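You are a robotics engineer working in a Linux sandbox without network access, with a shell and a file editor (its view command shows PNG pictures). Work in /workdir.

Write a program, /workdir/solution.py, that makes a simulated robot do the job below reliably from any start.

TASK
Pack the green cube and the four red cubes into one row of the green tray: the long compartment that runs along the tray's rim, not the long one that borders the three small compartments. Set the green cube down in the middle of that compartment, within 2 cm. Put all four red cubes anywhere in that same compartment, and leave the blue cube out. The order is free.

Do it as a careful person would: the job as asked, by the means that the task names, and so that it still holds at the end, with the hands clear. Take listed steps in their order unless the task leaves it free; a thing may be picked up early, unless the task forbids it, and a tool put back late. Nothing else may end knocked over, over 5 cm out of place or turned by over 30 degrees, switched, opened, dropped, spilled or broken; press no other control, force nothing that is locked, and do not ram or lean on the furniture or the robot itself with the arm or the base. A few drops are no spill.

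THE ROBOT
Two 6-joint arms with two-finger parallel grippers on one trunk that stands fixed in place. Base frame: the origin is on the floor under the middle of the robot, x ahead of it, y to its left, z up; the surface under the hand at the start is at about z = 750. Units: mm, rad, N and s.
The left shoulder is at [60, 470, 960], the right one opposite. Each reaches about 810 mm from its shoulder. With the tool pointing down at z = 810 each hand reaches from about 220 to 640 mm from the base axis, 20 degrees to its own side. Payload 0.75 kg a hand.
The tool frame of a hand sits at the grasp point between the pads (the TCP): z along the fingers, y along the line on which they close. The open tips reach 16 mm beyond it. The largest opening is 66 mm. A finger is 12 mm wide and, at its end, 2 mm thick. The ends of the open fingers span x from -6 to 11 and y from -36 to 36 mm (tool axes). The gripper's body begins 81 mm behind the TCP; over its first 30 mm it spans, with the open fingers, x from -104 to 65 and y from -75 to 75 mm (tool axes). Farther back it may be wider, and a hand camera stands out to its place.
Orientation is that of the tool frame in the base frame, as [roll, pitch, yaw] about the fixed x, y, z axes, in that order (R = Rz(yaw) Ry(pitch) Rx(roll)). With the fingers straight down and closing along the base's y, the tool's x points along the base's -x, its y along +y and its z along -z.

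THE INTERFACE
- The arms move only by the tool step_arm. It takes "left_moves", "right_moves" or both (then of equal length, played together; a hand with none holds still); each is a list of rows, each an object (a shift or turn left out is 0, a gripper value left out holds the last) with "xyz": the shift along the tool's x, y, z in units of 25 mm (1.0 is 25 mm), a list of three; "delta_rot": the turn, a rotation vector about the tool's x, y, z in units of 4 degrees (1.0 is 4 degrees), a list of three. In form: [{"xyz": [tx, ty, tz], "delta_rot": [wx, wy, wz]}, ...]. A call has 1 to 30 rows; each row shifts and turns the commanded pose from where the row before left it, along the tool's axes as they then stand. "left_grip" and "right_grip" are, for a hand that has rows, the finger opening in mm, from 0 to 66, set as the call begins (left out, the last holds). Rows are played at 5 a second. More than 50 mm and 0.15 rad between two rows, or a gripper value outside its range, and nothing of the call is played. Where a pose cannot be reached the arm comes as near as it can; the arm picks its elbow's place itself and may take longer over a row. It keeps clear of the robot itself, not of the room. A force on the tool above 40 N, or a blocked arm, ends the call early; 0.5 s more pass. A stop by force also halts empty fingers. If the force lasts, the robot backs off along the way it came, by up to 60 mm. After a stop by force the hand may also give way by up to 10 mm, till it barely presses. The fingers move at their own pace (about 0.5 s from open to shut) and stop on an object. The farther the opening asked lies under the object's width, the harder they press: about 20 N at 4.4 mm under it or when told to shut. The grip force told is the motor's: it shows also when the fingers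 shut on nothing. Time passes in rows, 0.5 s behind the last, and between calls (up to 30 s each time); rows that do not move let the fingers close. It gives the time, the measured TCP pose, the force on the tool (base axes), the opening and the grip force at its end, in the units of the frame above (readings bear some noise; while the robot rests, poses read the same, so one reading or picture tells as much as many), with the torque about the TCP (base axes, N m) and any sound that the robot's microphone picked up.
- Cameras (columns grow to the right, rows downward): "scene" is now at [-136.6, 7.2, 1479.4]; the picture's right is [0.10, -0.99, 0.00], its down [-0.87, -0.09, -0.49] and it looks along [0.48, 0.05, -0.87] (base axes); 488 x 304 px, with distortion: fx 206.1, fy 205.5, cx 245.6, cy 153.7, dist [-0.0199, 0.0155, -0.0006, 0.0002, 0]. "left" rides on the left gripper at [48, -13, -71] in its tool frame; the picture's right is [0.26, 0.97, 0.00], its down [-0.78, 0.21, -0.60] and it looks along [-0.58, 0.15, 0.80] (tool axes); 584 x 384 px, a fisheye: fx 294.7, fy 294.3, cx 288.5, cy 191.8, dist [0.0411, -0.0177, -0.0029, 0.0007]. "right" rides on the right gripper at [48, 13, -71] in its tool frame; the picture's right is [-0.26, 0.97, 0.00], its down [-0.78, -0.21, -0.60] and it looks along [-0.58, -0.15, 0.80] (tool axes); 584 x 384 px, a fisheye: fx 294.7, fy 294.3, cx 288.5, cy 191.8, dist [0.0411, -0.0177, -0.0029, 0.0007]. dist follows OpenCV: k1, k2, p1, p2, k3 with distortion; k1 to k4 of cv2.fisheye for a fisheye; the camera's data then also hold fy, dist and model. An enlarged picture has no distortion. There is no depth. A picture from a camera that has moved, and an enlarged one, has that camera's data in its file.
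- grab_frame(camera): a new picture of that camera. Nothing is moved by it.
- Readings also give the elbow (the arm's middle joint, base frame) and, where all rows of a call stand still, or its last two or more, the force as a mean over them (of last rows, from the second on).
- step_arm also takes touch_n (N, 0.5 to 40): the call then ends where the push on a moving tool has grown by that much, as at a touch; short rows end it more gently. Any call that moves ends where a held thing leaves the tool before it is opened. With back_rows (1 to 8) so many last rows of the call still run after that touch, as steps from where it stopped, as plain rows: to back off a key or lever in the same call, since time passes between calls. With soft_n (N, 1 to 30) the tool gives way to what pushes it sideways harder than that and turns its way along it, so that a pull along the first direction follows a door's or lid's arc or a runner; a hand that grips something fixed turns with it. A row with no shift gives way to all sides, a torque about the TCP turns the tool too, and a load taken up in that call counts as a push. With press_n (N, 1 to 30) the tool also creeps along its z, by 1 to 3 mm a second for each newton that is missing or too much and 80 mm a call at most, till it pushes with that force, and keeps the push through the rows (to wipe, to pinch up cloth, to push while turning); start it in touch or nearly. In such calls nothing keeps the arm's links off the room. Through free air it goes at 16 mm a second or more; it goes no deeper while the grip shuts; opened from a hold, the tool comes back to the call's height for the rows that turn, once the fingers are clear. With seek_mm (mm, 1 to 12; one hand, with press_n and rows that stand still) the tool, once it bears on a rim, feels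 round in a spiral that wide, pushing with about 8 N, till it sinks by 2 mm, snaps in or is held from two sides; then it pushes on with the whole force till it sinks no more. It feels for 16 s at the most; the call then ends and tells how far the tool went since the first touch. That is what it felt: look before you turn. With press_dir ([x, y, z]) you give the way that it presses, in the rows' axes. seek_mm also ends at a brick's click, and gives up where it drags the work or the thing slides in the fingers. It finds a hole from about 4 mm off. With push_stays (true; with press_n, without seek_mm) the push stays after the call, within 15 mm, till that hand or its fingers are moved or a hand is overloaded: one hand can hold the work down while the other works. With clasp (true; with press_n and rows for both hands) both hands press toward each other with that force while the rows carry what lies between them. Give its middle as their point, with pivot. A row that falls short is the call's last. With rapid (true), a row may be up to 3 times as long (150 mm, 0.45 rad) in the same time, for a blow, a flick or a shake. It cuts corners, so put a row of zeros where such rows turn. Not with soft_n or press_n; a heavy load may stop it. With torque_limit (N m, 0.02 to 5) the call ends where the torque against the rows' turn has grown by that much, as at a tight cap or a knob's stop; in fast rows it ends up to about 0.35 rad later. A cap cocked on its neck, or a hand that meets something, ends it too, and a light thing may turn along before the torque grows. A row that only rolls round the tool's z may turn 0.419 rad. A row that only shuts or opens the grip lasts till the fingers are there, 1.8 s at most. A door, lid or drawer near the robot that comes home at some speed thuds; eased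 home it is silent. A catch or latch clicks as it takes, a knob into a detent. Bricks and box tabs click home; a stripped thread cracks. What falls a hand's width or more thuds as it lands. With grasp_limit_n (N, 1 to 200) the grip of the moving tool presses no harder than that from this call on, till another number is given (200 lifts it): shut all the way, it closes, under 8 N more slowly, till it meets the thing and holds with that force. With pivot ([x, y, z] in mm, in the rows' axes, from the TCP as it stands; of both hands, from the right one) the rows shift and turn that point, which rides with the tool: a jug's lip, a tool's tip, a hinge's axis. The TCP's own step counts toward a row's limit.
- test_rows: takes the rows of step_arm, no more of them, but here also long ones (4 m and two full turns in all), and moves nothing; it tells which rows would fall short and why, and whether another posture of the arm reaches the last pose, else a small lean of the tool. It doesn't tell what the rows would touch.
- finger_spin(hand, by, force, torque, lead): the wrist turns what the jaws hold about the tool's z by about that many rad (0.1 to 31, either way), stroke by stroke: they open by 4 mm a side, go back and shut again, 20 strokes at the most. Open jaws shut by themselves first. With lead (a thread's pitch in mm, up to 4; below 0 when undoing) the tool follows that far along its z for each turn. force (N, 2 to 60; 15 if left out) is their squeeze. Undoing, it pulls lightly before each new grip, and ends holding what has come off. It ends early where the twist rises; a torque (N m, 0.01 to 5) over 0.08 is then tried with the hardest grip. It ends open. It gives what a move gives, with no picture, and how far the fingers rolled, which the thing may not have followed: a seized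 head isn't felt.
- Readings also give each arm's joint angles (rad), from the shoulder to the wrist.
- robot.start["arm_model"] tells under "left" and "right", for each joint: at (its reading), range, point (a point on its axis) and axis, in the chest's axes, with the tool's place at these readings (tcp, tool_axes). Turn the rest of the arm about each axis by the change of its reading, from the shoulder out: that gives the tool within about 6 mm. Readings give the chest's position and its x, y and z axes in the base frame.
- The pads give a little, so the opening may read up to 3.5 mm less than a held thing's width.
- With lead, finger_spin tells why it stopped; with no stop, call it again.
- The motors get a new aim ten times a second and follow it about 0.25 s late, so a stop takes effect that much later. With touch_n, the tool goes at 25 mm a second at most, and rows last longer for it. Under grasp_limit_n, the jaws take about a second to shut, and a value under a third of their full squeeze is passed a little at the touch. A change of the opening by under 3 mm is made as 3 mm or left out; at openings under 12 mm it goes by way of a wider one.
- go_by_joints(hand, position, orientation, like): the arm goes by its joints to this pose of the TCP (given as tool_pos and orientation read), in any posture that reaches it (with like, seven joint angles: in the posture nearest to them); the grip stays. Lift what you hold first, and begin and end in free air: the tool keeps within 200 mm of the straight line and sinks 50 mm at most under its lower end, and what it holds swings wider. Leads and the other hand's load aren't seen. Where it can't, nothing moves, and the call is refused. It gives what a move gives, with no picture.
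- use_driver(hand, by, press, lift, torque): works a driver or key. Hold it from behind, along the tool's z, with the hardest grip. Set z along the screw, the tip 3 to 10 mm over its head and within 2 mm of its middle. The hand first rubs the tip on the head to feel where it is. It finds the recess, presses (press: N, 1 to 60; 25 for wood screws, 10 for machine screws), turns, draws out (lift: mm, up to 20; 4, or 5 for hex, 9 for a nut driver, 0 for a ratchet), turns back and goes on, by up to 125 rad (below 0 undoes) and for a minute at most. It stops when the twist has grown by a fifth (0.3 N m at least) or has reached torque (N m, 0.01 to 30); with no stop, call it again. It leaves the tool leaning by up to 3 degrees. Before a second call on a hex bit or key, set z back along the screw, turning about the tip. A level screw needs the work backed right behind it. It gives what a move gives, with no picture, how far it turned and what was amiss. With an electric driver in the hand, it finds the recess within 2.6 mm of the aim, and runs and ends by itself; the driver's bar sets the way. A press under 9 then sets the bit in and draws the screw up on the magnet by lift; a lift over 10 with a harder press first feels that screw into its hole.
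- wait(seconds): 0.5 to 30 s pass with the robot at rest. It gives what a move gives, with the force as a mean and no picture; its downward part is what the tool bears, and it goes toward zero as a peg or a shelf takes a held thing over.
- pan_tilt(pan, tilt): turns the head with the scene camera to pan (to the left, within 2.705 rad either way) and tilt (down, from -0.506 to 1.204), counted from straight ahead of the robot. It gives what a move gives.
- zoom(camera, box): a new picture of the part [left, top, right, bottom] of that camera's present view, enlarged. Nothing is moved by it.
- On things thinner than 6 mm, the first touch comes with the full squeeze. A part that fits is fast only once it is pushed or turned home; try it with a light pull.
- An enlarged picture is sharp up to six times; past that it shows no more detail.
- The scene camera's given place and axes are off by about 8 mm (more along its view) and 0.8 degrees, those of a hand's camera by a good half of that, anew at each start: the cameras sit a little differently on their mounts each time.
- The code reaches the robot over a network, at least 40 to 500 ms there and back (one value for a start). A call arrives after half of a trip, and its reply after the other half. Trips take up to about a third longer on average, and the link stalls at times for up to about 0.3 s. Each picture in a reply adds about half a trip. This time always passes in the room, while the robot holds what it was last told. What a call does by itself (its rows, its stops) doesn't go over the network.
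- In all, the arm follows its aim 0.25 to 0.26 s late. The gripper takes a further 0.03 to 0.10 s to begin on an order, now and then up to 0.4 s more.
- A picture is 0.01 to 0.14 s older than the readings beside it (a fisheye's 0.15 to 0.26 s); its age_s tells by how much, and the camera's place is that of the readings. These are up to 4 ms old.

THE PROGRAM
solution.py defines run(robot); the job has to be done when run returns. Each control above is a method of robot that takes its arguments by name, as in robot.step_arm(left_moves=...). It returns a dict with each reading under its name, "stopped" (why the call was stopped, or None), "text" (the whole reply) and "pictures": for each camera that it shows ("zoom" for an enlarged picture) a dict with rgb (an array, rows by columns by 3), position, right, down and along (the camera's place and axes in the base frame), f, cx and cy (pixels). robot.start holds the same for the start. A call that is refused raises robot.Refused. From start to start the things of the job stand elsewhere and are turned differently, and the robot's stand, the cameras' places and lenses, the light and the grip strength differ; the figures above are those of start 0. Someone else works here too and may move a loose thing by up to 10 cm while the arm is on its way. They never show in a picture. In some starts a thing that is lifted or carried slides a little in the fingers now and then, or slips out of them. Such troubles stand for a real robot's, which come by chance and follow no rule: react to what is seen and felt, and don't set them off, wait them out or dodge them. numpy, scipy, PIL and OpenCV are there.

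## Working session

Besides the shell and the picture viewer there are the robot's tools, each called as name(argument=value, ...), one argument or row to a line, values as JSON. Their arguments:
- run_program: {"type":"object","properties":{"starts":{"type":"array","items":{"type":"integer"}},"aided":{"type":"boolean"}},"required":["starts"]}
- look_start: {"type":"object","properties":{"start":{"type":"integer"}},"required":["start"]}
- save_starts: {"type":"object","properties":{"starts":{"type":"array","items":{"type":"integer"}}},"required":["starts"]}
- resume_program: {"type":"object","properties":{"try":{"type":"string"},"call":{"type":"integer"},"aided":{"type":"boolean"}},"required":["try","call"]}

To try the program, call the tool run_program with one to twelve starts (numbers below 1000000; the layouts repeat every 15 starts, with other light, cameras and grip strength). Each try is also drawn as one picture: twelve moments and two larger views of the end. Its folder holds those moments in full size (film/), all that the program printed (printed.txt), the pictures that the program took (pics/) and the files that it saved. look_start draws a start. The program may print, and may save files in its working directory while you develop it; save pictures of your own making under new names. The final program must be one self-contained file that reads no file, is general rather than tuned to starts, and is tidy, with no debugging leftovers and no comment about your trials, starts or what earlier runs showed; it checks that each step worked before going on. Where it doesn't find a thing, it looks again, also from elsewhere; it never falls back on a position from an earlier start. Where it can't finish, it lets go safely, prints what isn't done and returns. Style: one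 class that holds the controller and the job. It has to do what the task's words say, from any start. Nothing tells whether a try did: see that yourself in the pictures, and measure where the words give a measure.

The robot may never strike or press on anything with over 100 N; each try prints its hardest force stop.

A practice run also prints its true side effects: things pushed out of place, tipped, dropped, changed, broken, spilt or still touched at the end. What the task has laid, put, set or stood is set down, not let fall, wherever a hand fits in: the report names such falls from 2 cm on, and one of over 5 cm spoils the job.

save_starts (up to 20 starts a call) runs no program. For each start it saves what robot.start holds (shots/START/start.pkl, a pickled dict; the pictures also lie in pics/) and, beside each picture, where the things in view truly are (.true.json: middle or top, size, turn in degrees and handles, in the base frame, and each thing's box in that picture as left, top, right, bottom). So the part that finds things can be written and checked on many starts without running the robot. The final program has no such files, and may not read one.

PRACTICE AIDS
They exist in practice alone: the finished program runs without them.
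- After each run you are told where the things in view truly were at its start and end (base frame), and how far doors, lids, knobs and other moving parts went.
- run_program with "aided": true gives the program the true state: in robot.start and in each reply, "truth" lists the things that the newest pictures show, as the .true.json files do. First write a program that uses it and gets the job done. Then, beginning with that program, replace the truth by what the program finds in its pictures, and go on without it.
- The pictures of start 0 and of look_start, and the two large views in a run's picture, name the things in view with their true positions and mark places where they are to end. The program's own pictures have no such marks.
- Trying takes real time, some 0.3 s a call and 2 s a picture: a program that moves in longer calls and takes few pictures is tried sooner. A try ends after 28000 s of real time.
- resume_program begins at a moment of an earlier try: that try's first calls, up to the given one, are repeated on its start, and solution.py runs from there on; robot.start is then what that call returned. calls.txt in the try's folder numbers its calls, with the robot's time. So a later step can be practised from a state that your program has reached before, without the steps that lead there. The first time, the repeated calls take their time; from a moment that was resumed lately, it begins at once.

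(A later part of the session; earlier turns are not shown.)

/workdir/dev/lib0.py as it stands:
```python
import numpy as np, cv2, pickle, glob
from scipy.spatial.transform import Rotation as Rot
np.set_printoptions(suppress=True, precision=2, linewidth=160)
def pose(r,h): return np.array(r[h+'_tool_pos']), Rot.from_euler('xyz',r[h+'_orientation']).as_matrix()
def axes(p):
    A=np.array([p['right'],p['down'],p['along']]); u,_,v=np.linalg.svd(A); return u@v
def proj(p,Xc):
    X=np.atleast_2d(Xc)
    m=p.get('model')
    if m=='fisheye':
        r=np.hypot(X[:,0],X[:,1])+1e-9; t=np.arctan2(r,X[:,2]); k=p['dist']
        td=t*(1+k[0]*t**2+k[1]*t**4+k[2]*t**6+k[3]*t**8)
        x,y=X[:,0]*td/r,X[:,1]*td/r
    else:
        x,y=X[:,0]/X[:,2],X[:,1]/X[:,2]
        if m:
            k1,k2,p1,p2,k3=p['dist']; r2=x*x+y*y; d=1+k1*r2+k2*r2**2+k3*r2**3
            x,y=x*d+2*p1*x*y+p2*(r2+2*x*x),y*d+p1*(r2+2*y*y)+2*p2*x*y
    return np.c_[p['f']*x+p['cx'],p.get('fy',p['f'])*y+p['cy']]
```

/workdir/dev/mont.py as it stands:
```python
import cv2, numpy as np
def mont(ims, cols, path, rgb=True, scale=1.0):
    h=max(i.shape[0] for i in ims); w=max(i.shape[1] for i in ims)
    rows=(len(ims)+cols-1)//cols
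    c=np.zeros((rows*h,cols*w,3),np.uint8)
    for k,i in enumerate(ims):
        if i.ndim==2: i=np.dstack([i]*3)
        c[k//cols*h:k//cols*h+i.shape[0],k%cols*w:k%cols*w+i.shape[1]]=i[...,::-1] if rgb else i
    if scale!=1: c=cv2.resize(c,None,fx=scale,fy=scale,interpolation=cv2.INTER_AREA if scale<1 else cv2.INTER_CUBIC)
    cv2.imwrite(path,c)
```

run_program(
  starts=[1,2,3,4,5,6,7,8,11,12,13,14],
  aided=true,
)

```text
start 1: the program ran to its end; ended at 32 s after 27 calls; force stops 0; side effects: none; picture: runs/005_start1/film.png
truly, at the start (base frame, mm): cube middle [320.0, -79.0, 765.0], turned 162.0 degrees; tray's long outer compartment top [447.0, 270.0, 754.0], turned 27.0 degrees; cube middle [386.0, -31.0, 765.0], turned -96.0 degrees; cube middle [385.0, -69.0, 765.0], turned -90.0 degrees; cube middle [384.0, -108.0, 765.0], turned -88.0 degrees; cube middle [387.0, -147.0, 765.0], turned -87.0 degrees; compartment tray middle [482.0, 202.0, 767.0], turned 27.0 degrees; cube middle [531.0, -80.0, 765.0], turned -90.0 degrees
truly, at the end (base frame, mm): cube middle [320.0, -79.0, 765.0], turned 162.0 degrees; tray's long outer compartment top [447.0, 270.0, 754.0], turned 27.0 degrees; cube middle [386.0, -31.0, 765.0], turned -96.0 degrees; cube middle [385.0, -69.0, 765.0], turned -90.0 degrees; cube middle [384.0, -108.0, 765.0], turned -88.0 degrees; cube middle [387.0, -147.0, 765.0], turned -87.0 degrees; cube middle [531.0, -80.0, 765.0], turned -90.0 degrees; barrel plug middle [700.0, -168.0, 755.0], turned 108.0 degrees; ferrite bead middle [754.0, -145.0, 756.0], turned 110.0 degrees; compartment tray middle [482.0, 202.0, 767.0], turned 27.0 degrees; colour reader middle [580.0, 530.0, 765.0], turned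 -90.0 degrees; sorting board middle [510.0, 760.0, 758.0], turned -90.0 degrees; fairy light middle [899.0, -137.0, 752.0]
truly, parts that move: read key slides from 0 (shut) to 2 (open) mm: -0 at the start, -0 to -0 on the way, -0 at the end

start 2: the program crashed; ended at 9 s after 8 calls; force stops 0; side effects: none; picture: runs/005_start2/film.png
truly, at the start (base frame, mm): cube middle [260.0, -216.0, 765.0], turned -71.0 degrees; tray's long outer compartment top [381.0, 128.0, 754.0], turned 89.0 degrees; cube middle [476.0, -161.0, 765.0], turned -96.0 degrees; cube middle [474.0, -199.0, 765.0], turned -90.0 degrees; cube middle [474.0, -239.0, 765.0], turned -88.0 degrees; cube middle [476.0, -277.0, 765.0], turned -87.0 degrees; compartment tray middle [458.0, 126.0, 767.0], turned 89.0 degrees; cube middle [620.0, -211.0, 765.0], turned -90.0 degrees; barrel plug middle [700.0, -118.0, 755.0], turned 108.0 degrees
truly, at the end (base frame, mm): cube middle [260.0, -216.0, 765.0], turned -71.0 degrees; tray's long outer compartment top [381.0, 128.0, 754.0], turned 89.0 degrees; cube middle [476.0, -161.0, 765.0], turned -96.0 degrees; cube middle [474.0, -199.0, 765.0], turned -90.0 degrees; cube middle [474.0, -239.0, 765.0], turned -88.0 degrees; cube middle [476.0, -277.0, 765.0], turned -87.0 degrees; read key middle [558.0, 562.0, 776.0], slid to -0.0 (shut 0.0, open 2.0); colour reader middle [580.0, 580.0, 765.0], turned -90.0 degrees; sorting board middle [510.0, 810.0, 758.0], turned -90.0 degrees
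truly, parts that move: read key slides from 0 (shut) to 2 (open) mm: -0 at the start, -0 to -0 on the way, -0 at the end
Traceback (most recent call last):
  File "solution.py", line 37, in run
    tr=[t for t in l['truth'] if t['name']=='compartment tray'][0]
       ~~~~~~~~~~~~~~~~~~~~~~~~~~~~~~~~~~~~~~~~~~~~~~~~~~~~~~~~^^^
IndexError: list index out of range

start 3: the program ran to its end; ended at 33 s after 27 calls; force stops 0; side effects: none; picture: runs/005_start3/film.png
truly, at the start (base frame, mm): cube middle [239.0, 62.0, 765.0], turned 110.0 degrees; tray's long outer compartment top [515.0, 413.0, 754.0], turned -12.0 degrees; cube middle [476.0, 107.0, 765.0], turned -96.0 degrees; cube middle [474.0, 68.0, 765.0], turned -90.0 degrees; cube middle [474.0, 29.0, 765.0], turned -88.0 degrees; cube middle [476.0, -10.0, 765.0], turned -87.0 degrees; compartment tray middle [498.0, 338.0, 767.0], turned -12.0 degrees; read key middle [558.0, 562.0, 776.0], slid to -0.0 (shut 0.0, open 2.0); cube middle [620.0, 57.0, 765.0], turned -90.0 degrees; colour reader middle [580.0, 580.0, 765.0], turned -90.0 degrees; barrel plug middle [700.0, -118.0, 755.0], turned 108.0 degrees
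truly, at the end (base frame, mm): cube middle [239.0, 62.0, 765.0], turned 110.0 degrees; tray's long outer compartment top [515.0, 413.0, 754.0], turned -12.0 degrees; cube middle [476.0, 107.0, 765.0], turned -96.0 degrees; cube middle [474.0, 68.0, 765.0], turned -90.0 degrees; cube middle [474.0, 29.0, 765.0], turned -88.0 degrees; cube middle [476.0, -10.0, 765.0], turned -87.0 degrees; cube middle [620.0, 57.0, 765.0], turned -90.0 degrees; barrel plug middle [700.0, -118.0, 755.0], turned 108.0 degrees; ferrite bead middle [754.0, -95.0, 756.0], turned 110.0 degrees; compartment tray middle [498.0, 338.0, 767.0], turned -12.0 degrees; colour reader middle [580.0, 580.0, 765.0], turned -90.0 degrees; sorting board middle [510.0, 810.0, 758.0], turned -90.0 degrees
truly, parts that move: read key slides from 0 (shut) to 2 (open) mm: -0 at the start, -0 to -0 on the way, -0 at the end

start 4: the program ran to its end; ended at 36 s after 27 calls; force stops 0; side effects: none; picture: runs/005_start4/film.png
truly, at the start (base frame, mm): cube middle [295.0, 68.0, 765.0], turned 160.0 degrees; tray's long outer compartment top [592.0, 383.0, 754.0], turned -70.0 degrees; cube middle [526.0, 111.0, 765.0], turned -96.0 degrees; cube middle [524.0, 72.0, 765.0], turned -90.0 degrees; cube middle [524.0, 33.0, 765.0], turned -88.0 degrees; cube middle [526.0, -6.0, 765.0], turned -87.0 degrees; compartment tray middle [520.0, 357.0, 767.0], turned -70.0 degrees; cube middle [670.0, 61.0, 765.0], turned -90.0 degrees
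truly, at the end (base frame, mm): cube middle [295.0, 68.0, 765.0], turned 160.0 degrees; tray's long outer compartment top [592.0, 383.0, 754.0], turned -70.0 degrees; cube middle [526.0, 111.0, 765.0], turned -96.0 degrees; cube middle [524.0, 72.0, 765.0], turned -90.0 degrees; cube middle [524.0, 33.0, 765.0], turned -88.0 degrees; cube middle [526.0, -6.0, 765.0], turned -87.0 degrees; cube middle [670.0, 61.0, 765.0], turned -90.0 degrees; barrel plug middle [750.0, -68.0, 755.0], turned 108.0 degrees; compartment tray middle [520.0, 357.0, 767.0], turned -70.0 degrees; ferrite bead middle [804.0, -45.0, 756.0], turned 110.0 degrees; colour reader middle [630.0, 630.0, 765.0], turned -90.0 degrees
truly, parts that move: read key slides from 0 (shut) to 2 (open) mm: -0 at the start, -0 to -0 on the way, -0 at the end

start 5: the program ran to its end; ended at 29 s after 27 calls; force stops 0; side effects: none; picture: runs/005_start5/film.png
truly, at the start (base frame, mm): cube middle [298.0, 9.0, 765.0], turned 29.0 degrees; tray's long outer compartment top [386.0, 378.0, 754.0], turned 92.0 degrees; cube middle [532.0, 69.0, 765.0], turned -96.0 degrees; cube middle [530.0, 31.0, 765.0], turned -90.0 degrees; cube middle [530.0, -8.0, 765.0], turned -88.0 degrees; cube middle [533.0, -47.0, 765.0], turned -87.0 degrees; compartment tray middle [463.0, 381.0, 767.0], turned 92.0 degrees; cube middle [677.0, 20.0, 765.0], turned -90.0 degrees; barrel plug middle [700.0, -68.0, 755.0], turned 108.0 degrees
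truly, at the end (base frame, mm): cube middle [298.0, 9.0, 765.0], turned 29.0 degrees; tray's long outer compartment top [386.0, 378.0, 754.0], turned 92.0 degrees; cube middle [532.0, 69.0, 765.0], turned -96.0 degrees; cube middle [530.0, 31.0, 765.0], turned -90.0 degrees; cube middle [530.0, -8.0, 765.0], turned -88.0 degrees; cube middle [533.0, -47.0, 765.0], turned -87.0 degrees; barrel plug middle [700.0, -68.0, 755.0], turned 108.0 degrees; cube middle [677.0, 20.0, 765.0], turned -90.0 degrees; compartment tray middle [463.0, 381.0, 767.0], turned 92.0 degrees; ferrite bead middle [754.0, -45.0, 756.0], turned 110.0 degrees; colour reader middle [580.0, 630.0, 765.0], turned -90.0 degrees
truly, parts that move: read key slides from 0 (shut) to 2 (open) mm: -0 at the start, -0 to -0 on the way, -0 at the end

start 6: the program crashed; ended at 8 s after 8 calls; force stops 0; side effects: none; picture: runs/005_start6/film.png
truly, at the start (base frame, mm): cube middle [256.0, 37.0, 765.0], turned 147.0 degrees; tray's long outer compartment top [525.0, -41.0, 754.0], turned 135.0 degrees; cube middle [470.0, -133.0, 765.0], turned -141.0 degrees; cube middle [441.0, -158.0, 765.0], turned -135.0 degrees; cube middle [414.0, -186.0, 765.0], turned -132.0 degrees; cube middle [387.0, -215.0, 765.0], turned -132.0 degrees; cube middle [537.0, -269.0, 765.0], turned -135.0 degrees; compartment tray middle [579.0, 13.0, 767.0], turned 135.0 degrees; barrel plug middle [411.0, -508.0, 755.0], turned 63.0 degrees; ferrite bead middle [467.0, -530.0, 756.0], turned 65.0 degrees; bauble middle [744.0, -465.0, 1032.0], turned -146.0 degrees; bauble middle [733.0, -506.0, 1110.0], turned -137.0 degrees
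truly, at the end (base frame, mm): cube middle [256.0, 37.0, 765.0], turned 147.0 degrees; tray's long outer compartment top [525.0, -41.0, 754.0], turned 135.0 degrees; cube middle [470.0, -133.0, 765.0], turned -141.0 degrees; cube middle [441.0, -158.0, 765.0], turned -135.0 degrees; cube middle [414.0, -186.0, 765.0], turned -132.0 degrees; cube middle [387.0, -215.0, 765.0], turned -132.0 degrees; barrel plug middle [411.0, -508.0, 755.0], turned 63.0 degrees; ferrite bead middle [467.0, -530.0, 756.0], turned 65.0 degrees; bauble middle [656.0, -589.0, 1032.0], turned -105.0 degrees; cube middle [537.0, -269.0, 765.0], turned -135.0 degrees; pine cone ornament middle [698.0, -571.0, 878.0], turned -114.0 degrees; bauble middle [744.0, -465.0, 1032.0], turned -146.0 degrees; bauble middle [733.0, -506.0, 1110.0], turned -137.0 degrees
Traceback (most recent call last):
  File "solution.py", line 37, in run
    tr=[t for t in l['truth'] if t['name']=='compartment tray'][0]
       ~~~~~~~~~~~~~~~~~~~~~~~~~~~~~~~~~~~~~~~~~~~~~~~~~~~~~~~~^^^
IndexError: list index out of range

start 7: the program ran to its end; ended at 38 s after 27 calls; force stops 0; side effects: none; picture: runs/005_start7/film.png
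truly, at the start (base frame, mm): cube middle [294.0, -41.0, 765.0], turned 48.0 degrees; tray's long outer compartment top [410.0, 122.0, 754.0], turned 170.0 degrees; cube middle [479.0, 19.0, 765.0], turned -96.0 degrees; cube middle [477.0, -19.0, 765.0], turned -90.0 degrees; cube middle [477.0, -58.0, 765.0], turned -88.0 degrees; cube middle [480.0, -97.0, 765.0], turned -87.0 degrees; compartment tray middle [424.0, 198.0, 767.0], turned 170.0 degrees
truly, at the end (base frame, mm): cube middle [294.0, -41.0, 765.0], turned 48.0 degrees; tray's long outer compartment top [410.0, 122.0, 754.0], turned 170.0 degrees; cube middle [479.0, 19.0, 765.0], turned -96.0 degrees; cube middle [477.0, -19.0, 765.0], turned -90.0 degrees; cube middle [477.0, -58.0, 765.0], turned -88.0 degrees; cube middle [480.0, -97.0, 765.0], turned -87.0 degrees; cube middle [623.0, -30.0, 765.0], turned -90.0 degrees; barrel plug middle [650.0, -118.0, 755.0], turned 108.0 degrees; ferrite bead middle [704.0, -95.0, 756.0], turned 110.0 degrees; compartment tray middle [424.0, 198.0, 767.0], turned 170.0 degrees; colour reader middle [530.0, 580.0, 765.0], turned -90.0 degrees; fairy light middle [849.0, -87.0, 752.0]; sorting board middle [460.0, 810.0, 758.0], turned -90.0 degrees; fairy light middle [860.0, 11.0, 759.0]; fairy light middle [884.0, -49.0, 766.0]
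truly, parts that move: read key slides from 0 (shut) to 2 (open) mm: -0 at the start, -0 to -0 on the way, -0 at the end

start 8: the program ran to its end; ended at 41 s after 27 calls; force stops 0; side effects: none; picture: runs/005_start8/film.png
truly, at the start (base frame, mm): cube middle [296.0, -87.0, 765.0], turned 52.0 degrees; tray's long outer compartment top [495.0, 317.0, 754.0], turned -46.0 degrees; cube middle [476.0, -41.0, 765.0], turned -96.0 degrees; cube middle [474.0, -79.0, 765.0], turned -90.0 degrees; cube middle [474.0, -119.0, 765.0], turned -88.0 degrees; cube middle [476.0, -157.0, 765.0], turned -87.0 degrees; cube middle [620.0, -91.0, 765.0], turned -90.0 degrees; compartment tray middle [440.0, 264.0, 767.0], turned -46.0 degrees; barrel plug middle [700.0, -68.0, 755.0], turned 108.0 degrees; ferrite bead middle [754.0, -45.0, 756.0], turned 110.0 degrees
truly, at the end (base frame, mm): cube middle [296.0, -87.0, 765.0], turned 52.0 degrees; tray's long outer compartment top [495.0, 317.0, 754.0], turned -46.0 degrees; cube middle [476.0, -41.0, 765.0], turned -96.0 degrees; cube middle [474.0, -79.0, 765.0], turned -90.0 degrees; cube middle [474.0, -119.0, 765.0], turned -88.0 degrees; cube middle [476.0, -157.0, 765.0], turned -87.0 degrees; cube middle [620.0, -91.0, 765.0], turned -90.0 degrees; barrel plug middle [700.0, -68.0, 755.0], turned 108.0 degrees; ferrite bead middle [754.0, -45.0, 756.0], turned 110.0 degrees; compartment tray middle [440.0, 264.0, 767.0], turned -46.0 degrees; colour reader middle [580.0, 630.0, 765.0], turned -90.0 degrees
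truly, parts that move: read key slides from 0 (shut) to 2 (open) mm: -0 at the start, -0 to -0 on the way, -0 at the end

start 11: the program ran to its end; ended at 38 s after 27 calls; force stops 0; side effects: none; picture: runs/005_start11/film.png
truly, at the start (base frame, mm): cube middle [230.0, 19.0, 765.0], turned 154.0 degrees; tray's long outer compartment top [532.0, 272.0, 754.0], turned -84.0 degrees; cube middle [476.0, 72.0, 765.0], turned -96.0 degrees; cube middle [474.0, 34.0, 765.0], turned -90.0 degrees; cube middle [474.0, -6.0, 765.0], turned -88.0 degrees; cube middle [476.0, -44.0, 765.0], turned -87.0 degrees; compartment tray middle [456.0, 264.0, 767.0], turned -84.0 degrees; cube middle [620.0, 22.0, 765.0], turned -90.0 degrees; read key middle [558.0, 512.0, 776.0], slid to -0.0 (shut 0.0, open 2.0)
truly, at the end (base frame, mm): cube middle [230.0, 19.0, 765.0], turned 154.0 degrees; tray's long outer compartment top [532.0, 272.0, 754.0], turned -84.0 degrees; cube middle [476.0, 72.0, 765.0], turned -96.0 degrees; cube middle [474.0, 34.0, 765.0], turned -90.0 degrees; cube middle [474.0, -6.0, 765.0], turned -88.0 degrees; cube middle [476.0, -44.0, 765.0], turned -87.0 degrees; cube middle [620.0, 22.0, 765.0], turned -90.0 degrees; barrel plug middle [700.0, -168.0, 755.0], turned 108.0 degrees; ferrite bead middle [754.0, -145.0, 756.0], turned 110.0 degrees; colour reader middle [580.0, 530.0, 765.0], turned -90.0 degrees; compartment tray middle [456.0, 264.0, 767.0], turned -84.0 degrees; sorting board middle [510.0, 760.0, 758.0], turned -90.0 degrees; fairy light middle [899.0, -137.0, 752.0]
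truly, parts that move: read key slides from 0 (shut) to 2 (open) mm: -0 at the start, -0 to -0 on the way, -0 at the end

start 12: the program ran to its end; ended at 31 s after 27 calls; force stops 0; side effects: none; picture: runs/005_start12/film.png
truly, at the start (base frame, mm): cube middle [330.0, -3.0, 765.0], turned -61.0 degrees; tray's long outer compartment top [319.0, 279.0, 754.0], turned 93.0 degrees; cube middle [463.0, 19.0, 765.0], turned -96.0 degrees; cube middle [461.0, -19.0, 765.0], turned -90.0 degrees; cube middle [461.0, -58.0, 765.0], turned -88.0 degrees; cube middle [464.0, -97.0, 765.0], turned -87.0 degrees; compartment tray middle [396.0, 283.0, 767.0], turned 93.0 degrees; cube middle [607.0, -30.0, 765.0], turned -90.0 degrees
truly, at the end (base frame, mm): cube middle [330.0, -3.0, 765.0], turned -61.0 degrees; tray's long outer compartment top [319.0, 279.0, 754.0], turned 93.0 degrees; cube middle [463.0, 19.0, 765.0], turned -96.0 degrees; cube middle [461.0, -19.0, 765.0], turned -90.0 degrees; cube middle [461.0, -58.0, 765.0], turned -88.0 degrees; cube middle [464.0, -97.0, 765.0], turned -87.0 degrees; cube middle [607.0, -30.0, 765.0], turned -90.0 degrees; barrel plug middle [650.0, -118.0, 755.0], turned 108.0 degrees; ferrite bead middle [704.0, -95.0, 756.0], turned 110.0 degrees; compartment tray middle [396.0, 283.0, 767.0], turned 93.0 degrees; colour reader middle [530.0, 580.0, 765.0], turned -90.0 degrees; fairy light middle [849.0, -87.0, 752.0]; sorting board middle [460.0, 810.0, 758.0], turned -90.0 degrees; fairy light middle [860.0, 10.0, 759.0]; fairy light middle [884.0, -49.0, 766.0]
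truly, parts that move: read key slides from 0 (shut) to 2 (open) mm: -0 at the start, -0 to -0 on the way, -0 at the end

start 13: the program crashed; ended at 7 s after 8 calls; force stops 0; side effects: none; picture: runs/005_start13/film.png
truly, at the start (base frame, mm): cube middle [320.0, -132.0, 765.0], turned 121.0 degrees; tray's long outer compartment top [537.0, 57.0, 754.0], turned -150.0 degrees; cube middle [476.0, -86.0, 765.0], turned -96.0 degrees; cube middle [474.0, -124.0, 765.0], turned -90.0 degrees; cube middle [474.0, -163.0, 765.0], turned -88.0 degrees; cube middle [476.0, -202.0, 765.0], turned -87.0 degrees; compartment tray middle [499.0, 124.0, 767.0], turned -150.0 degrees; cube middle [620.0, -135.0, 765.0], turned -90.0 degrees; barrel plug middle [700.0, -118.0, 755.0], turned 108.0 degrees
truly, at the end (base frame, mm): cube middle [320.0, -132.0, 765.0], turned 121.0 degrees; tray's long outer compartment top [537.0, 57.0, 754.0], turned -150.0 degrees; cube middle [476.0, -86.0, 765.0], turned -96.0 degrees; cube middle [474.0, -124.0, 765.0], turned -90.0 degrees; cube middle [474.0, -163.0, 765.0], turned -88.0 degrees; cube middle [476.0, -202.0, 765.0], turned -87.0 degrees; read key middle [558.0, 562.0, 776.0], slid to -0.0 (shut 0.0, open 2.0); colour reader middle [580.0, 580.0, 765.0], turned -90.0 degrees; sorting board middle [510.0, 810.0, 758.0], turned -90.0 degrees
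truly, parts that move: read key slides from 0 (shut) to 2 (open) mm: -0 at the start, -0 to -0 on the way, -0 at the end
Traceback (most recent call last):
  File "solution.py", line 37, in run
    tr=[t for t in l['truth'] if t['name']=='compartment tray'][0]
       ~~~~~~~~~~~~~~~~~~~~~~~~~~~~~~~~~~~~~~~~~~~~~~~~~~~~~~~~^^^
IndexError: list index out of range

start 14: the program ran to its end; ended at 40 s after 27 calls; force stops 0; side effects: none; picture: runs/005_start14/film.png
truly, at the start (base frame, mm): cube middle [297.0, 137.0, 765.0], turned 39.0 degrees; tray's long outer compartment top [450.0, 284.0, 754.0], turned 180.0 degrees; cube middle [476.0, 180.0, 765.0], turned -96.0 degrees; cube middle [474.0, 142.0, 765.0], turned -90.0 degrees; cube middle [474.0, 102.0, 765.0], turned -88.0 degrees; cube middle [476.0, 64.0, 765.0], turned -87.0 degrees; compartment tray middle [450.0, 361.0, 767.0], turned 180.0 degrees; cube middle [620.0, 131.0, 765.0], turned -90.0 degrees; read key middle [558.0, 562.0, 776.0], slid to -0.0 (shut 0.0, open 2.0); colour reader middle [580.0, 580.0, 765.0], turned -90.0 degrees; barrel plug middle [700.0, -118.0, 755.0], turned 108.0 degrees
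truly, at the end (base frame, mm): cube middle [297.0, 137.0, 765.0], turned 39.0 degrees; tray's long outer compartment top [450.0, 284.0, 754.0], turned 180.0 degrees; cube middle [476.0, 180.0, 765.0], turned -96.0 degrees; cube middle [474.0, 142.0, 765.0], turned -90.0 degrees; cube middle [474.0, 102.0, 765.0], turned -88.0 degrees; cube middle [476.0, 64.0, 765.0], turned -87.0 degrees; barrel plug middle [700.0, -118.0, 755.0], turned 108.0 degrees; cube middle [620.0, 131.0, 765.0], turned -90.0 degrees; compartment tray middle [450.0, 361.0, 767.0], turned 180.0 degrees; ferrite bead middle [754.0, -95.0, 756.0], turned 110.0 degrees; colour reader middle [580.0, 580.0, 765.0], turned -90.0 degrees; sorting board middle [510.0, 810.0, 758.0], turned -90.0 degrees
truly, parts that move: read key slides from 0 (shut) to 2 (open) mm: -0 at the start, -0 to -0 on the way, -0 at the end
```

```bash
ls /workdir/runs
```

```text
002_start1
003_start0
004_start0
005_start1
005_start11
005_start12
005_start13
005_start14
005_start2
005_start3
005_start4
005_start5
005_start6
005_start7
005_start8
```

```bash
cd /workdir/dev; cat > t_mosaic.py <<'EOF'
from lib0 import *
from mont import mont
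ims=[]
for d in sorted(glob.glob('../runs/005_*/log.pkl')):
    st,L=pickle.load(open(d,'rb'))
    X,Y=np.meshgrid(np.arange(800,170,-1.),np.arange(620,-450,-1.),indexing='ij')
    P=np.stack([X,Y,X*0+780],-1).reshape(-1,3)
    out=np.zeros(X.shape+(3,),np.uint8)
    fs=[]
    for l in L:
        if l['tag']!='tile': continue
        p=l['pic']; q=proj(p,(P-p['position'])@axes(p).T).reshape(X.shape+(2,)).astype(np.float32)
        im=cv2.remap(p['rgb'],q[...,0],q[...,1],cv2.INTER_CUBIC); ok=(q.min(-1)>=1)&(q[...,0]<p['rgb'].shape[1]-2)&(q[...,1]<p['rgb'].shape[0]-2)
        out[ok]=im[ok]; fs.append((p['f'],p['rgb'].shape))
    print(d,fs); ims.append(out)
mont(ims,3,'../pics/t.png',scale=.6)
mont([l['pic']['rgb'] for d in sorted(glob.glob('../runs/005_*/log.pkl'))[:3] for l in pickle.load(open(d,'rb'))[1] if l['tag']=='look'],4,'../pics/t2.png',scale=.8)
EOF
python3 t_mosaic.py
```

```text
../runs/005_start1/log.pkl [(646.6, (308, 488, 3)), (671.9, (308, 488, 3)), (793.9, (308, 488, 3)), (811.2, (308, 488, 3))]
../runs/005_start11/log.pkl [(646.1, (308, 488, 3)), (671.8, (308, 488, 3)), (794.2, (308, 488, 3)), (811.3, (308, 488, 3))]
../runs/005_start12/log.pkl [(646.5, (308, 488, 3)), (671.7, (308, 488, 3)), (794.7, (308, 488, 3)), (811.1, (308, 488, 3))]
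../runs/005_start14/log.pkl [(646.8, (308, 488, 3)), (672.0, (308, 488, 3)), (794.3, (308, 488, 3)), (811.1, (308, 488, 3))]
../runs/005_start3/log.pkl [(645.7, (308, 488, 3)), (672.1, (308, 488, 3)), (794.7, (308, 488, 3)), (811.1, (308, 488, 3))]
../runs/005_start4/log.pkl [(646.1, (308, 488, 3)), (672.0, (308, 488, 3)), (795.0, (308, 488, 3)), (811.1, (308, 488, 3))]
../runs/005_start5/log.pkl [(645.9, (308, 488, 3)), (671.4, (308, 488, 3)), (794.6, (308, 488, 3)), (811.1, (308, 488, 3))]
../runs/005_start7/log.pkl [(646.4, (308, 488, 3)), (671.8, (308, 488, 3)), (794.0, (308, 488, 3)), (811.0, (308, 488, 3))]
../runs/005_start8/log.pkl [(646.6, (308, 488, 3)), (672.4, (308, 488, 3)), (794.8, (308, 488, 3)), (811.7, (308, 488, 3))]
```

View /workdir/pics/t.png

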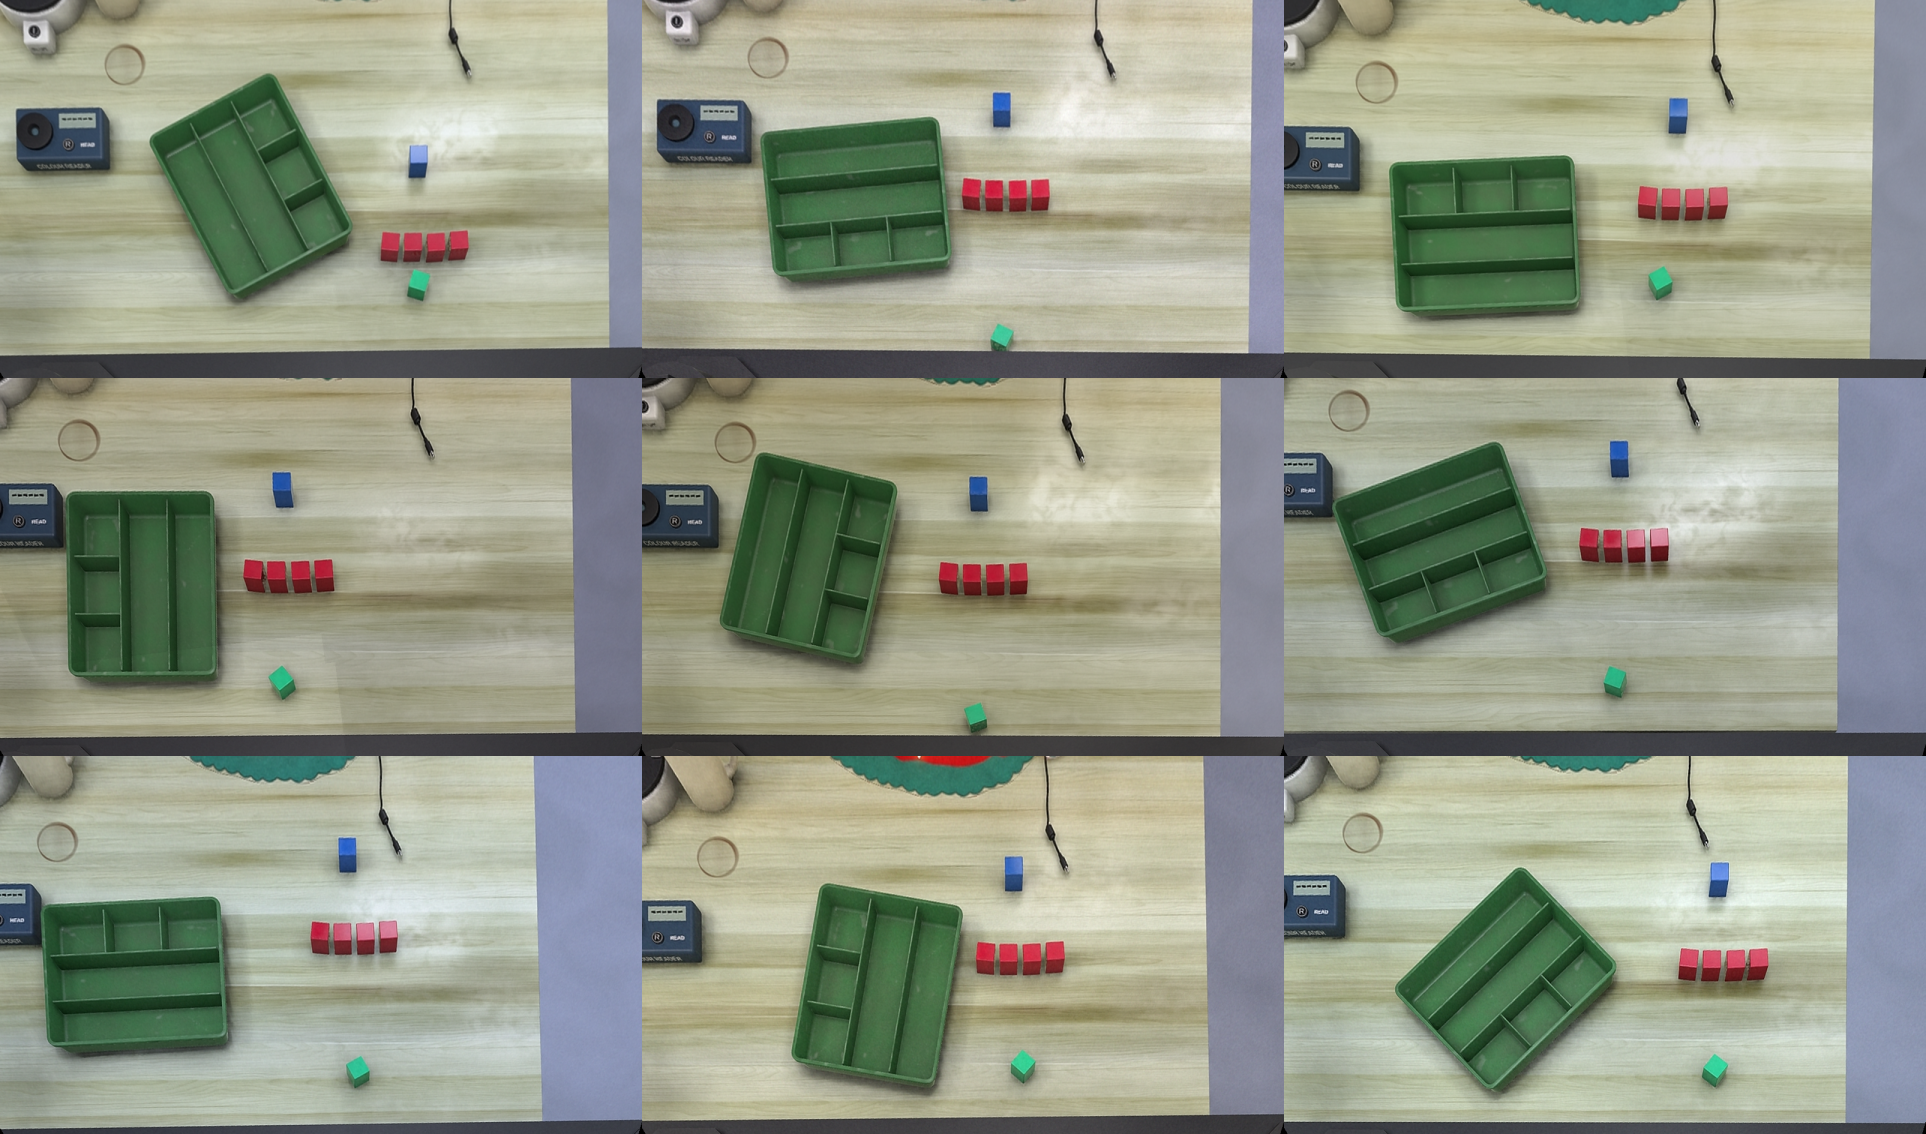

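View /workdir/pics/t2.png

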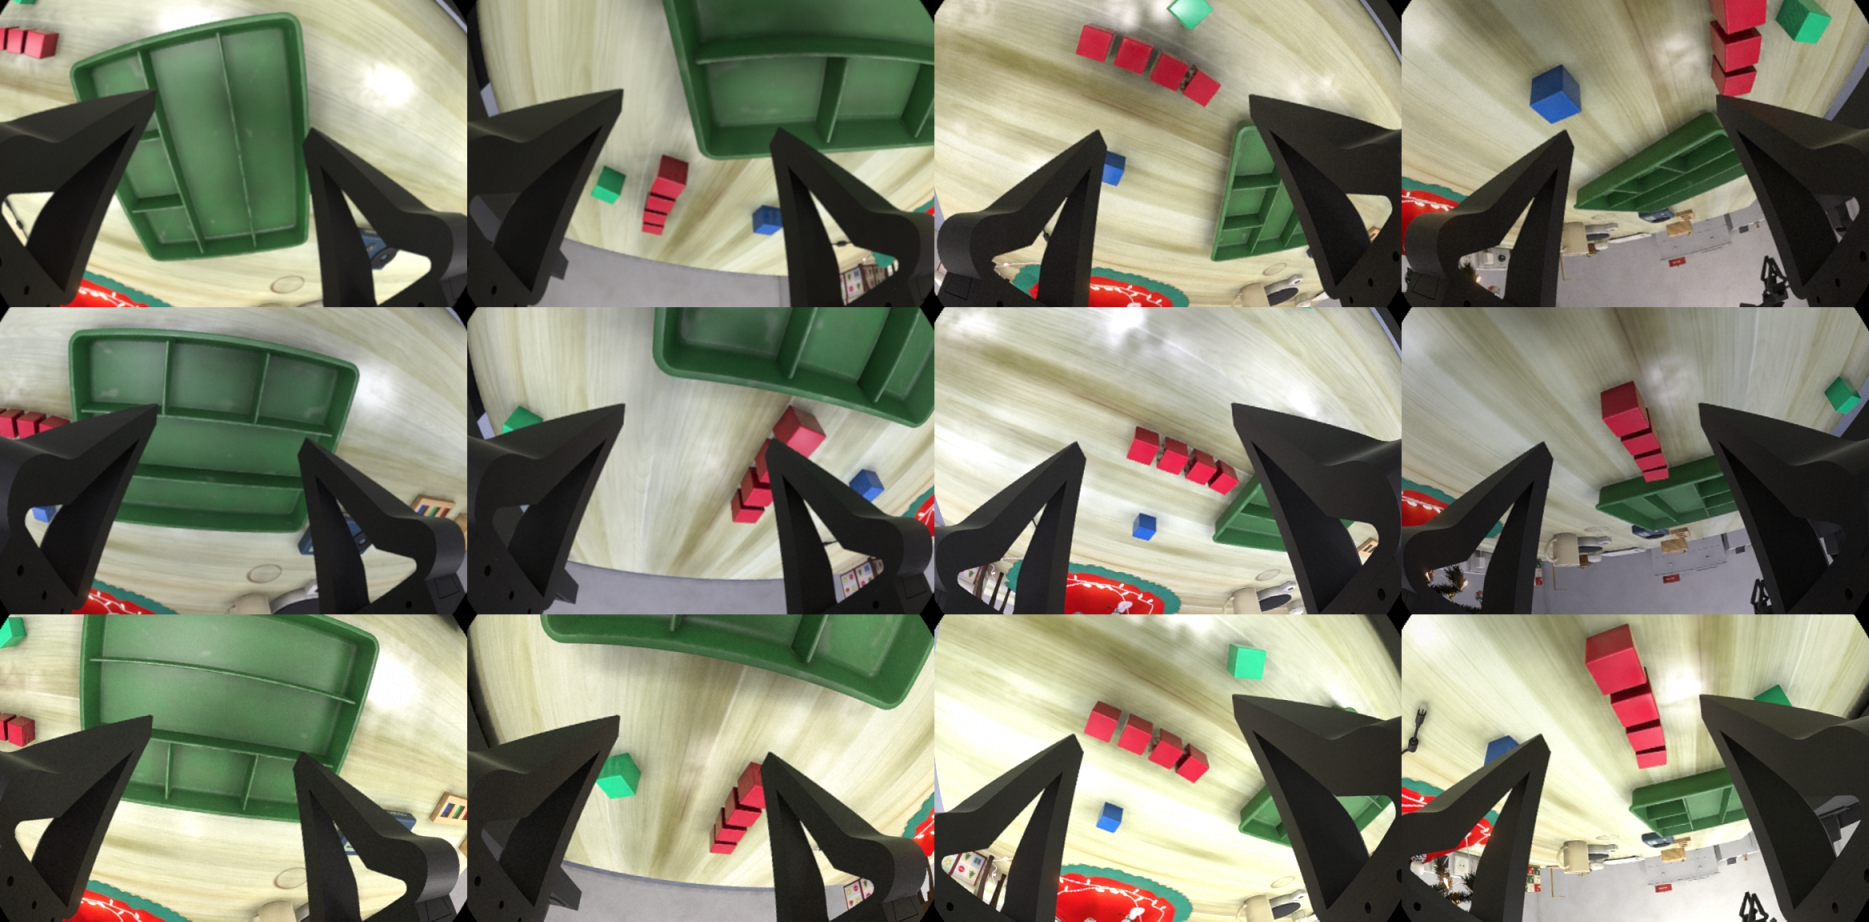

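```bash
cd /workdir/dev; cat > t_plate.py <<'EOF'
from lib0 import *
from mont import mont
L,C=pickle.load(open('trayfit.pkl','rb'))
def cam(l,c):
    p=l['pic']; A=axes(p); piv=pose(l['state'],'left')[0]; dR=Rot.from_rotvec(c[3:]).as_matrix()
    return piv+c[:3]+dR@(p['position']-piv+pose(l['state'],'left')[1]@[-3.6,2.2,-4.4]), A@dR.T
ims=[]
for l,c in zip(L,C):
    if l['tag'] in('view3','view5','view6','view0'):
        o,A=cam(l,c); im=(255*(l['pic']['rgb']/255.)**0.45).astype(np.uint8)
        for z,col in [(755,(255,0,0)),(790,(0,255,0)),(833,(0,0,255))]:
            x=-130+335*(1490-z)/710
            P=np.array([(x,y,z) for y in range(-400,700,15)])
            for q in proj(l['pic'],(P-o)@A.T): cv2.circle(im,tuple(np.round(q).astype(int)),1,col,-1)
        ims.append(im)
mont(ims,2,'../pics/t.png',scale=1.5)
EOF
python3 t_plate.py
```

```text
(no output)
```

View /workdir/pics/t.png

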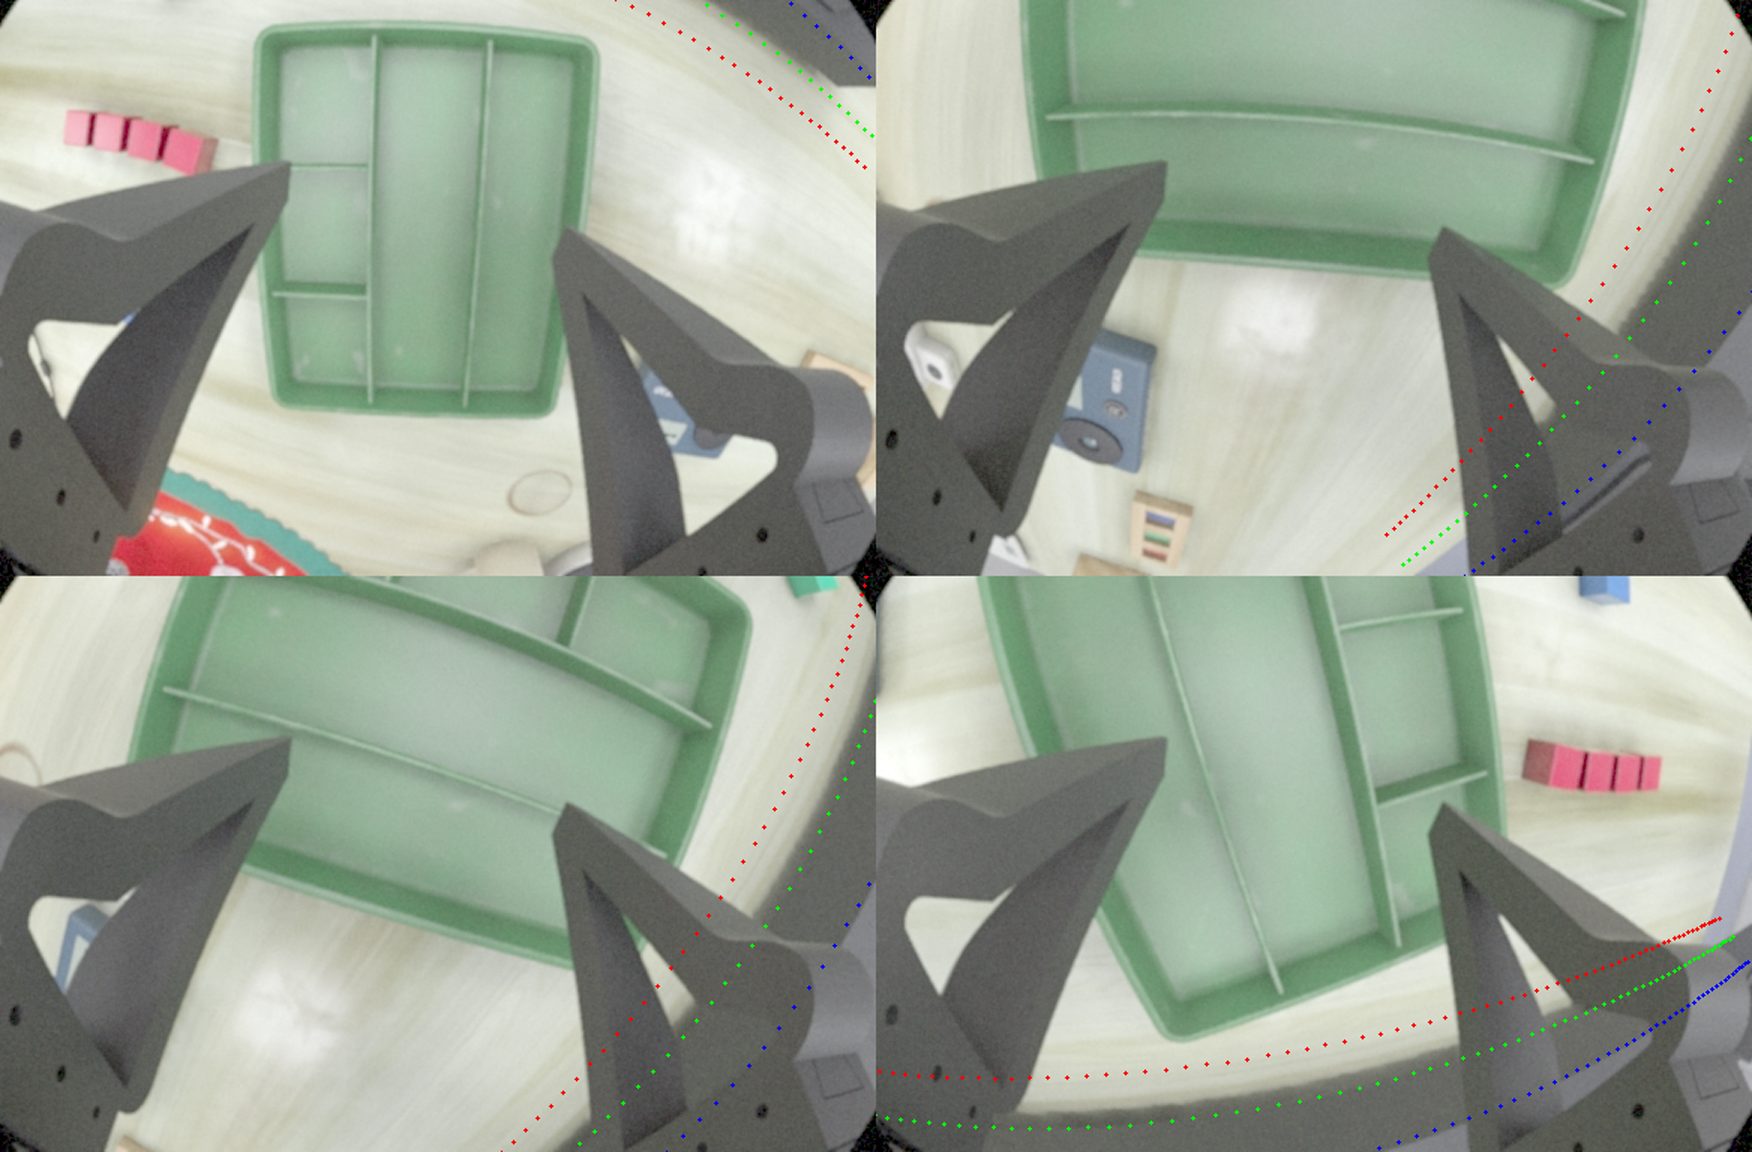

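```bash
cd /workdir/dev; cat > t_wall.py <<'EOF'
from lib0 import *
from mont import mont
from scipy.ndimage import map_coordinates
L,C=pickle.load(open('trayfit.pkl','rb'))
Rt=Rot.from_euler('z',15,degrees=True).as_matrix(); ct=np.array([440.5,279,750])
def cam(l,c):
    p=l['pic']; A=axes(p); piv=pose(l['state'],'left')[0] if l['cam']=='left' else p['position']; dR=Rot.from_rotvec(c[3:]).as_matrix()
    return piv+c[:3]+dR@(p['position']-piv+(pose(l['state'],'left')[1]@[-3.6,2.2,-4.4] if l['cam']=='left' else 0)), A@dR.T
def prof(l,c,fn,ts):
    o,A=cam(l,c); out=[]
    for t in ts:
        q=proj(l['pic'],(fn(t)@Rt.T+ct-o)@A.T); im=l['pic']['rgb'].astype(float)
        out.append([np.median(map_coordinates(im[...,k],[q[:,1],q[:,0]],order=1)) for k in (0,1)])
    return np.array(out).astype(int)
for l,c in zip(L,C):
    if l['tag']=='viewz1':
        ts=np.arange(100,116); print('floor y',[(int(t),*map(int,v)) for t,v in zip(ts,prof(l,c,lambda t:np.array([(x,t,4) for x in range(-90,-20,3)]),ts))])
        ts=np.arange(106,122); print('rim y',[(int(t),*map(int,v)) for t,v in zip(ts,prof(l,c,lambda t:np.array([(x,t,35) for x in range(-90,-20,3)]),ts))])
        ts=np.arange(130,146); print('floor x',[(int(t),*map(int,v)) for t,v in zip(ts,prof(l,c,lambda t:np.array([(t,y,4) for y in range(-20,30,3)]),ts))])
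    if l['tag']=='tray':
        ts=np.arange(130,150); print('foot x',[(int(t),*map(int,v)) for t,v in zip(ts,prof(l,c,lambda t:np.array([(-t,y,.5) for y in range(-80,80,3)]),ts))])
EOF
python3 t_wall.py
```

```text
floor y [(100, 66, 101), (101, 66, 102), (102, 66, 100), (103, 65, 99), (104, 68, 100), (105, 70, 101), (106, 70, 100), (107, 67, 96), (108, 63, 92), (109, 55, 86), (110, 45, 77), (111, 38, 71), (112, 36, 68), (113, 35, 69), (114, 35, 70), (115, 35, 71)]
rim y [(106, 35, 72), (107, 34, 72), (108, 35, 73), (109, 35, 73), (110, 35, 74), (111, 36, 75), (112, 36, 75), (113, 40, 78), (114, 59, 94), (115, 92, 127), (116, 97, 132), (117, 84, 123), (118, 74, 113), (119, 89, 118), (120, 135, 150), (121, 150, 157)]
floor x [(130, 54, 96), (131, 53, 95), (132, 53, 95), (133, 53, 94), (134, 55, 94), (135, 60, 96), (136, 64, 97), (137, 65, 97), (138, 63, 93), (139, 58, 88), (140, 50, 82), (141, 42, 75), (142, 37, 70), (143, 34, 69), (144, 34, 68), (145, 33, 69)]
foot x [(130, 64, 94), (131, 67, 96), (132, 68, 97), (133, 69, 97), (134, 69, 97), (135, 69, 96), (136, 69, 95), (137, 69, 94), (138, 71, 92), (139, 75, 92), (140, 76, 87), (141, 76, 81), (142, 81, 85), (143, 86, 88), (144, 88, 90), (145, 90, 93), (146, 96, 98), (147, 100, 103), (148, 106, 109), (149, 113, 115)]
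```

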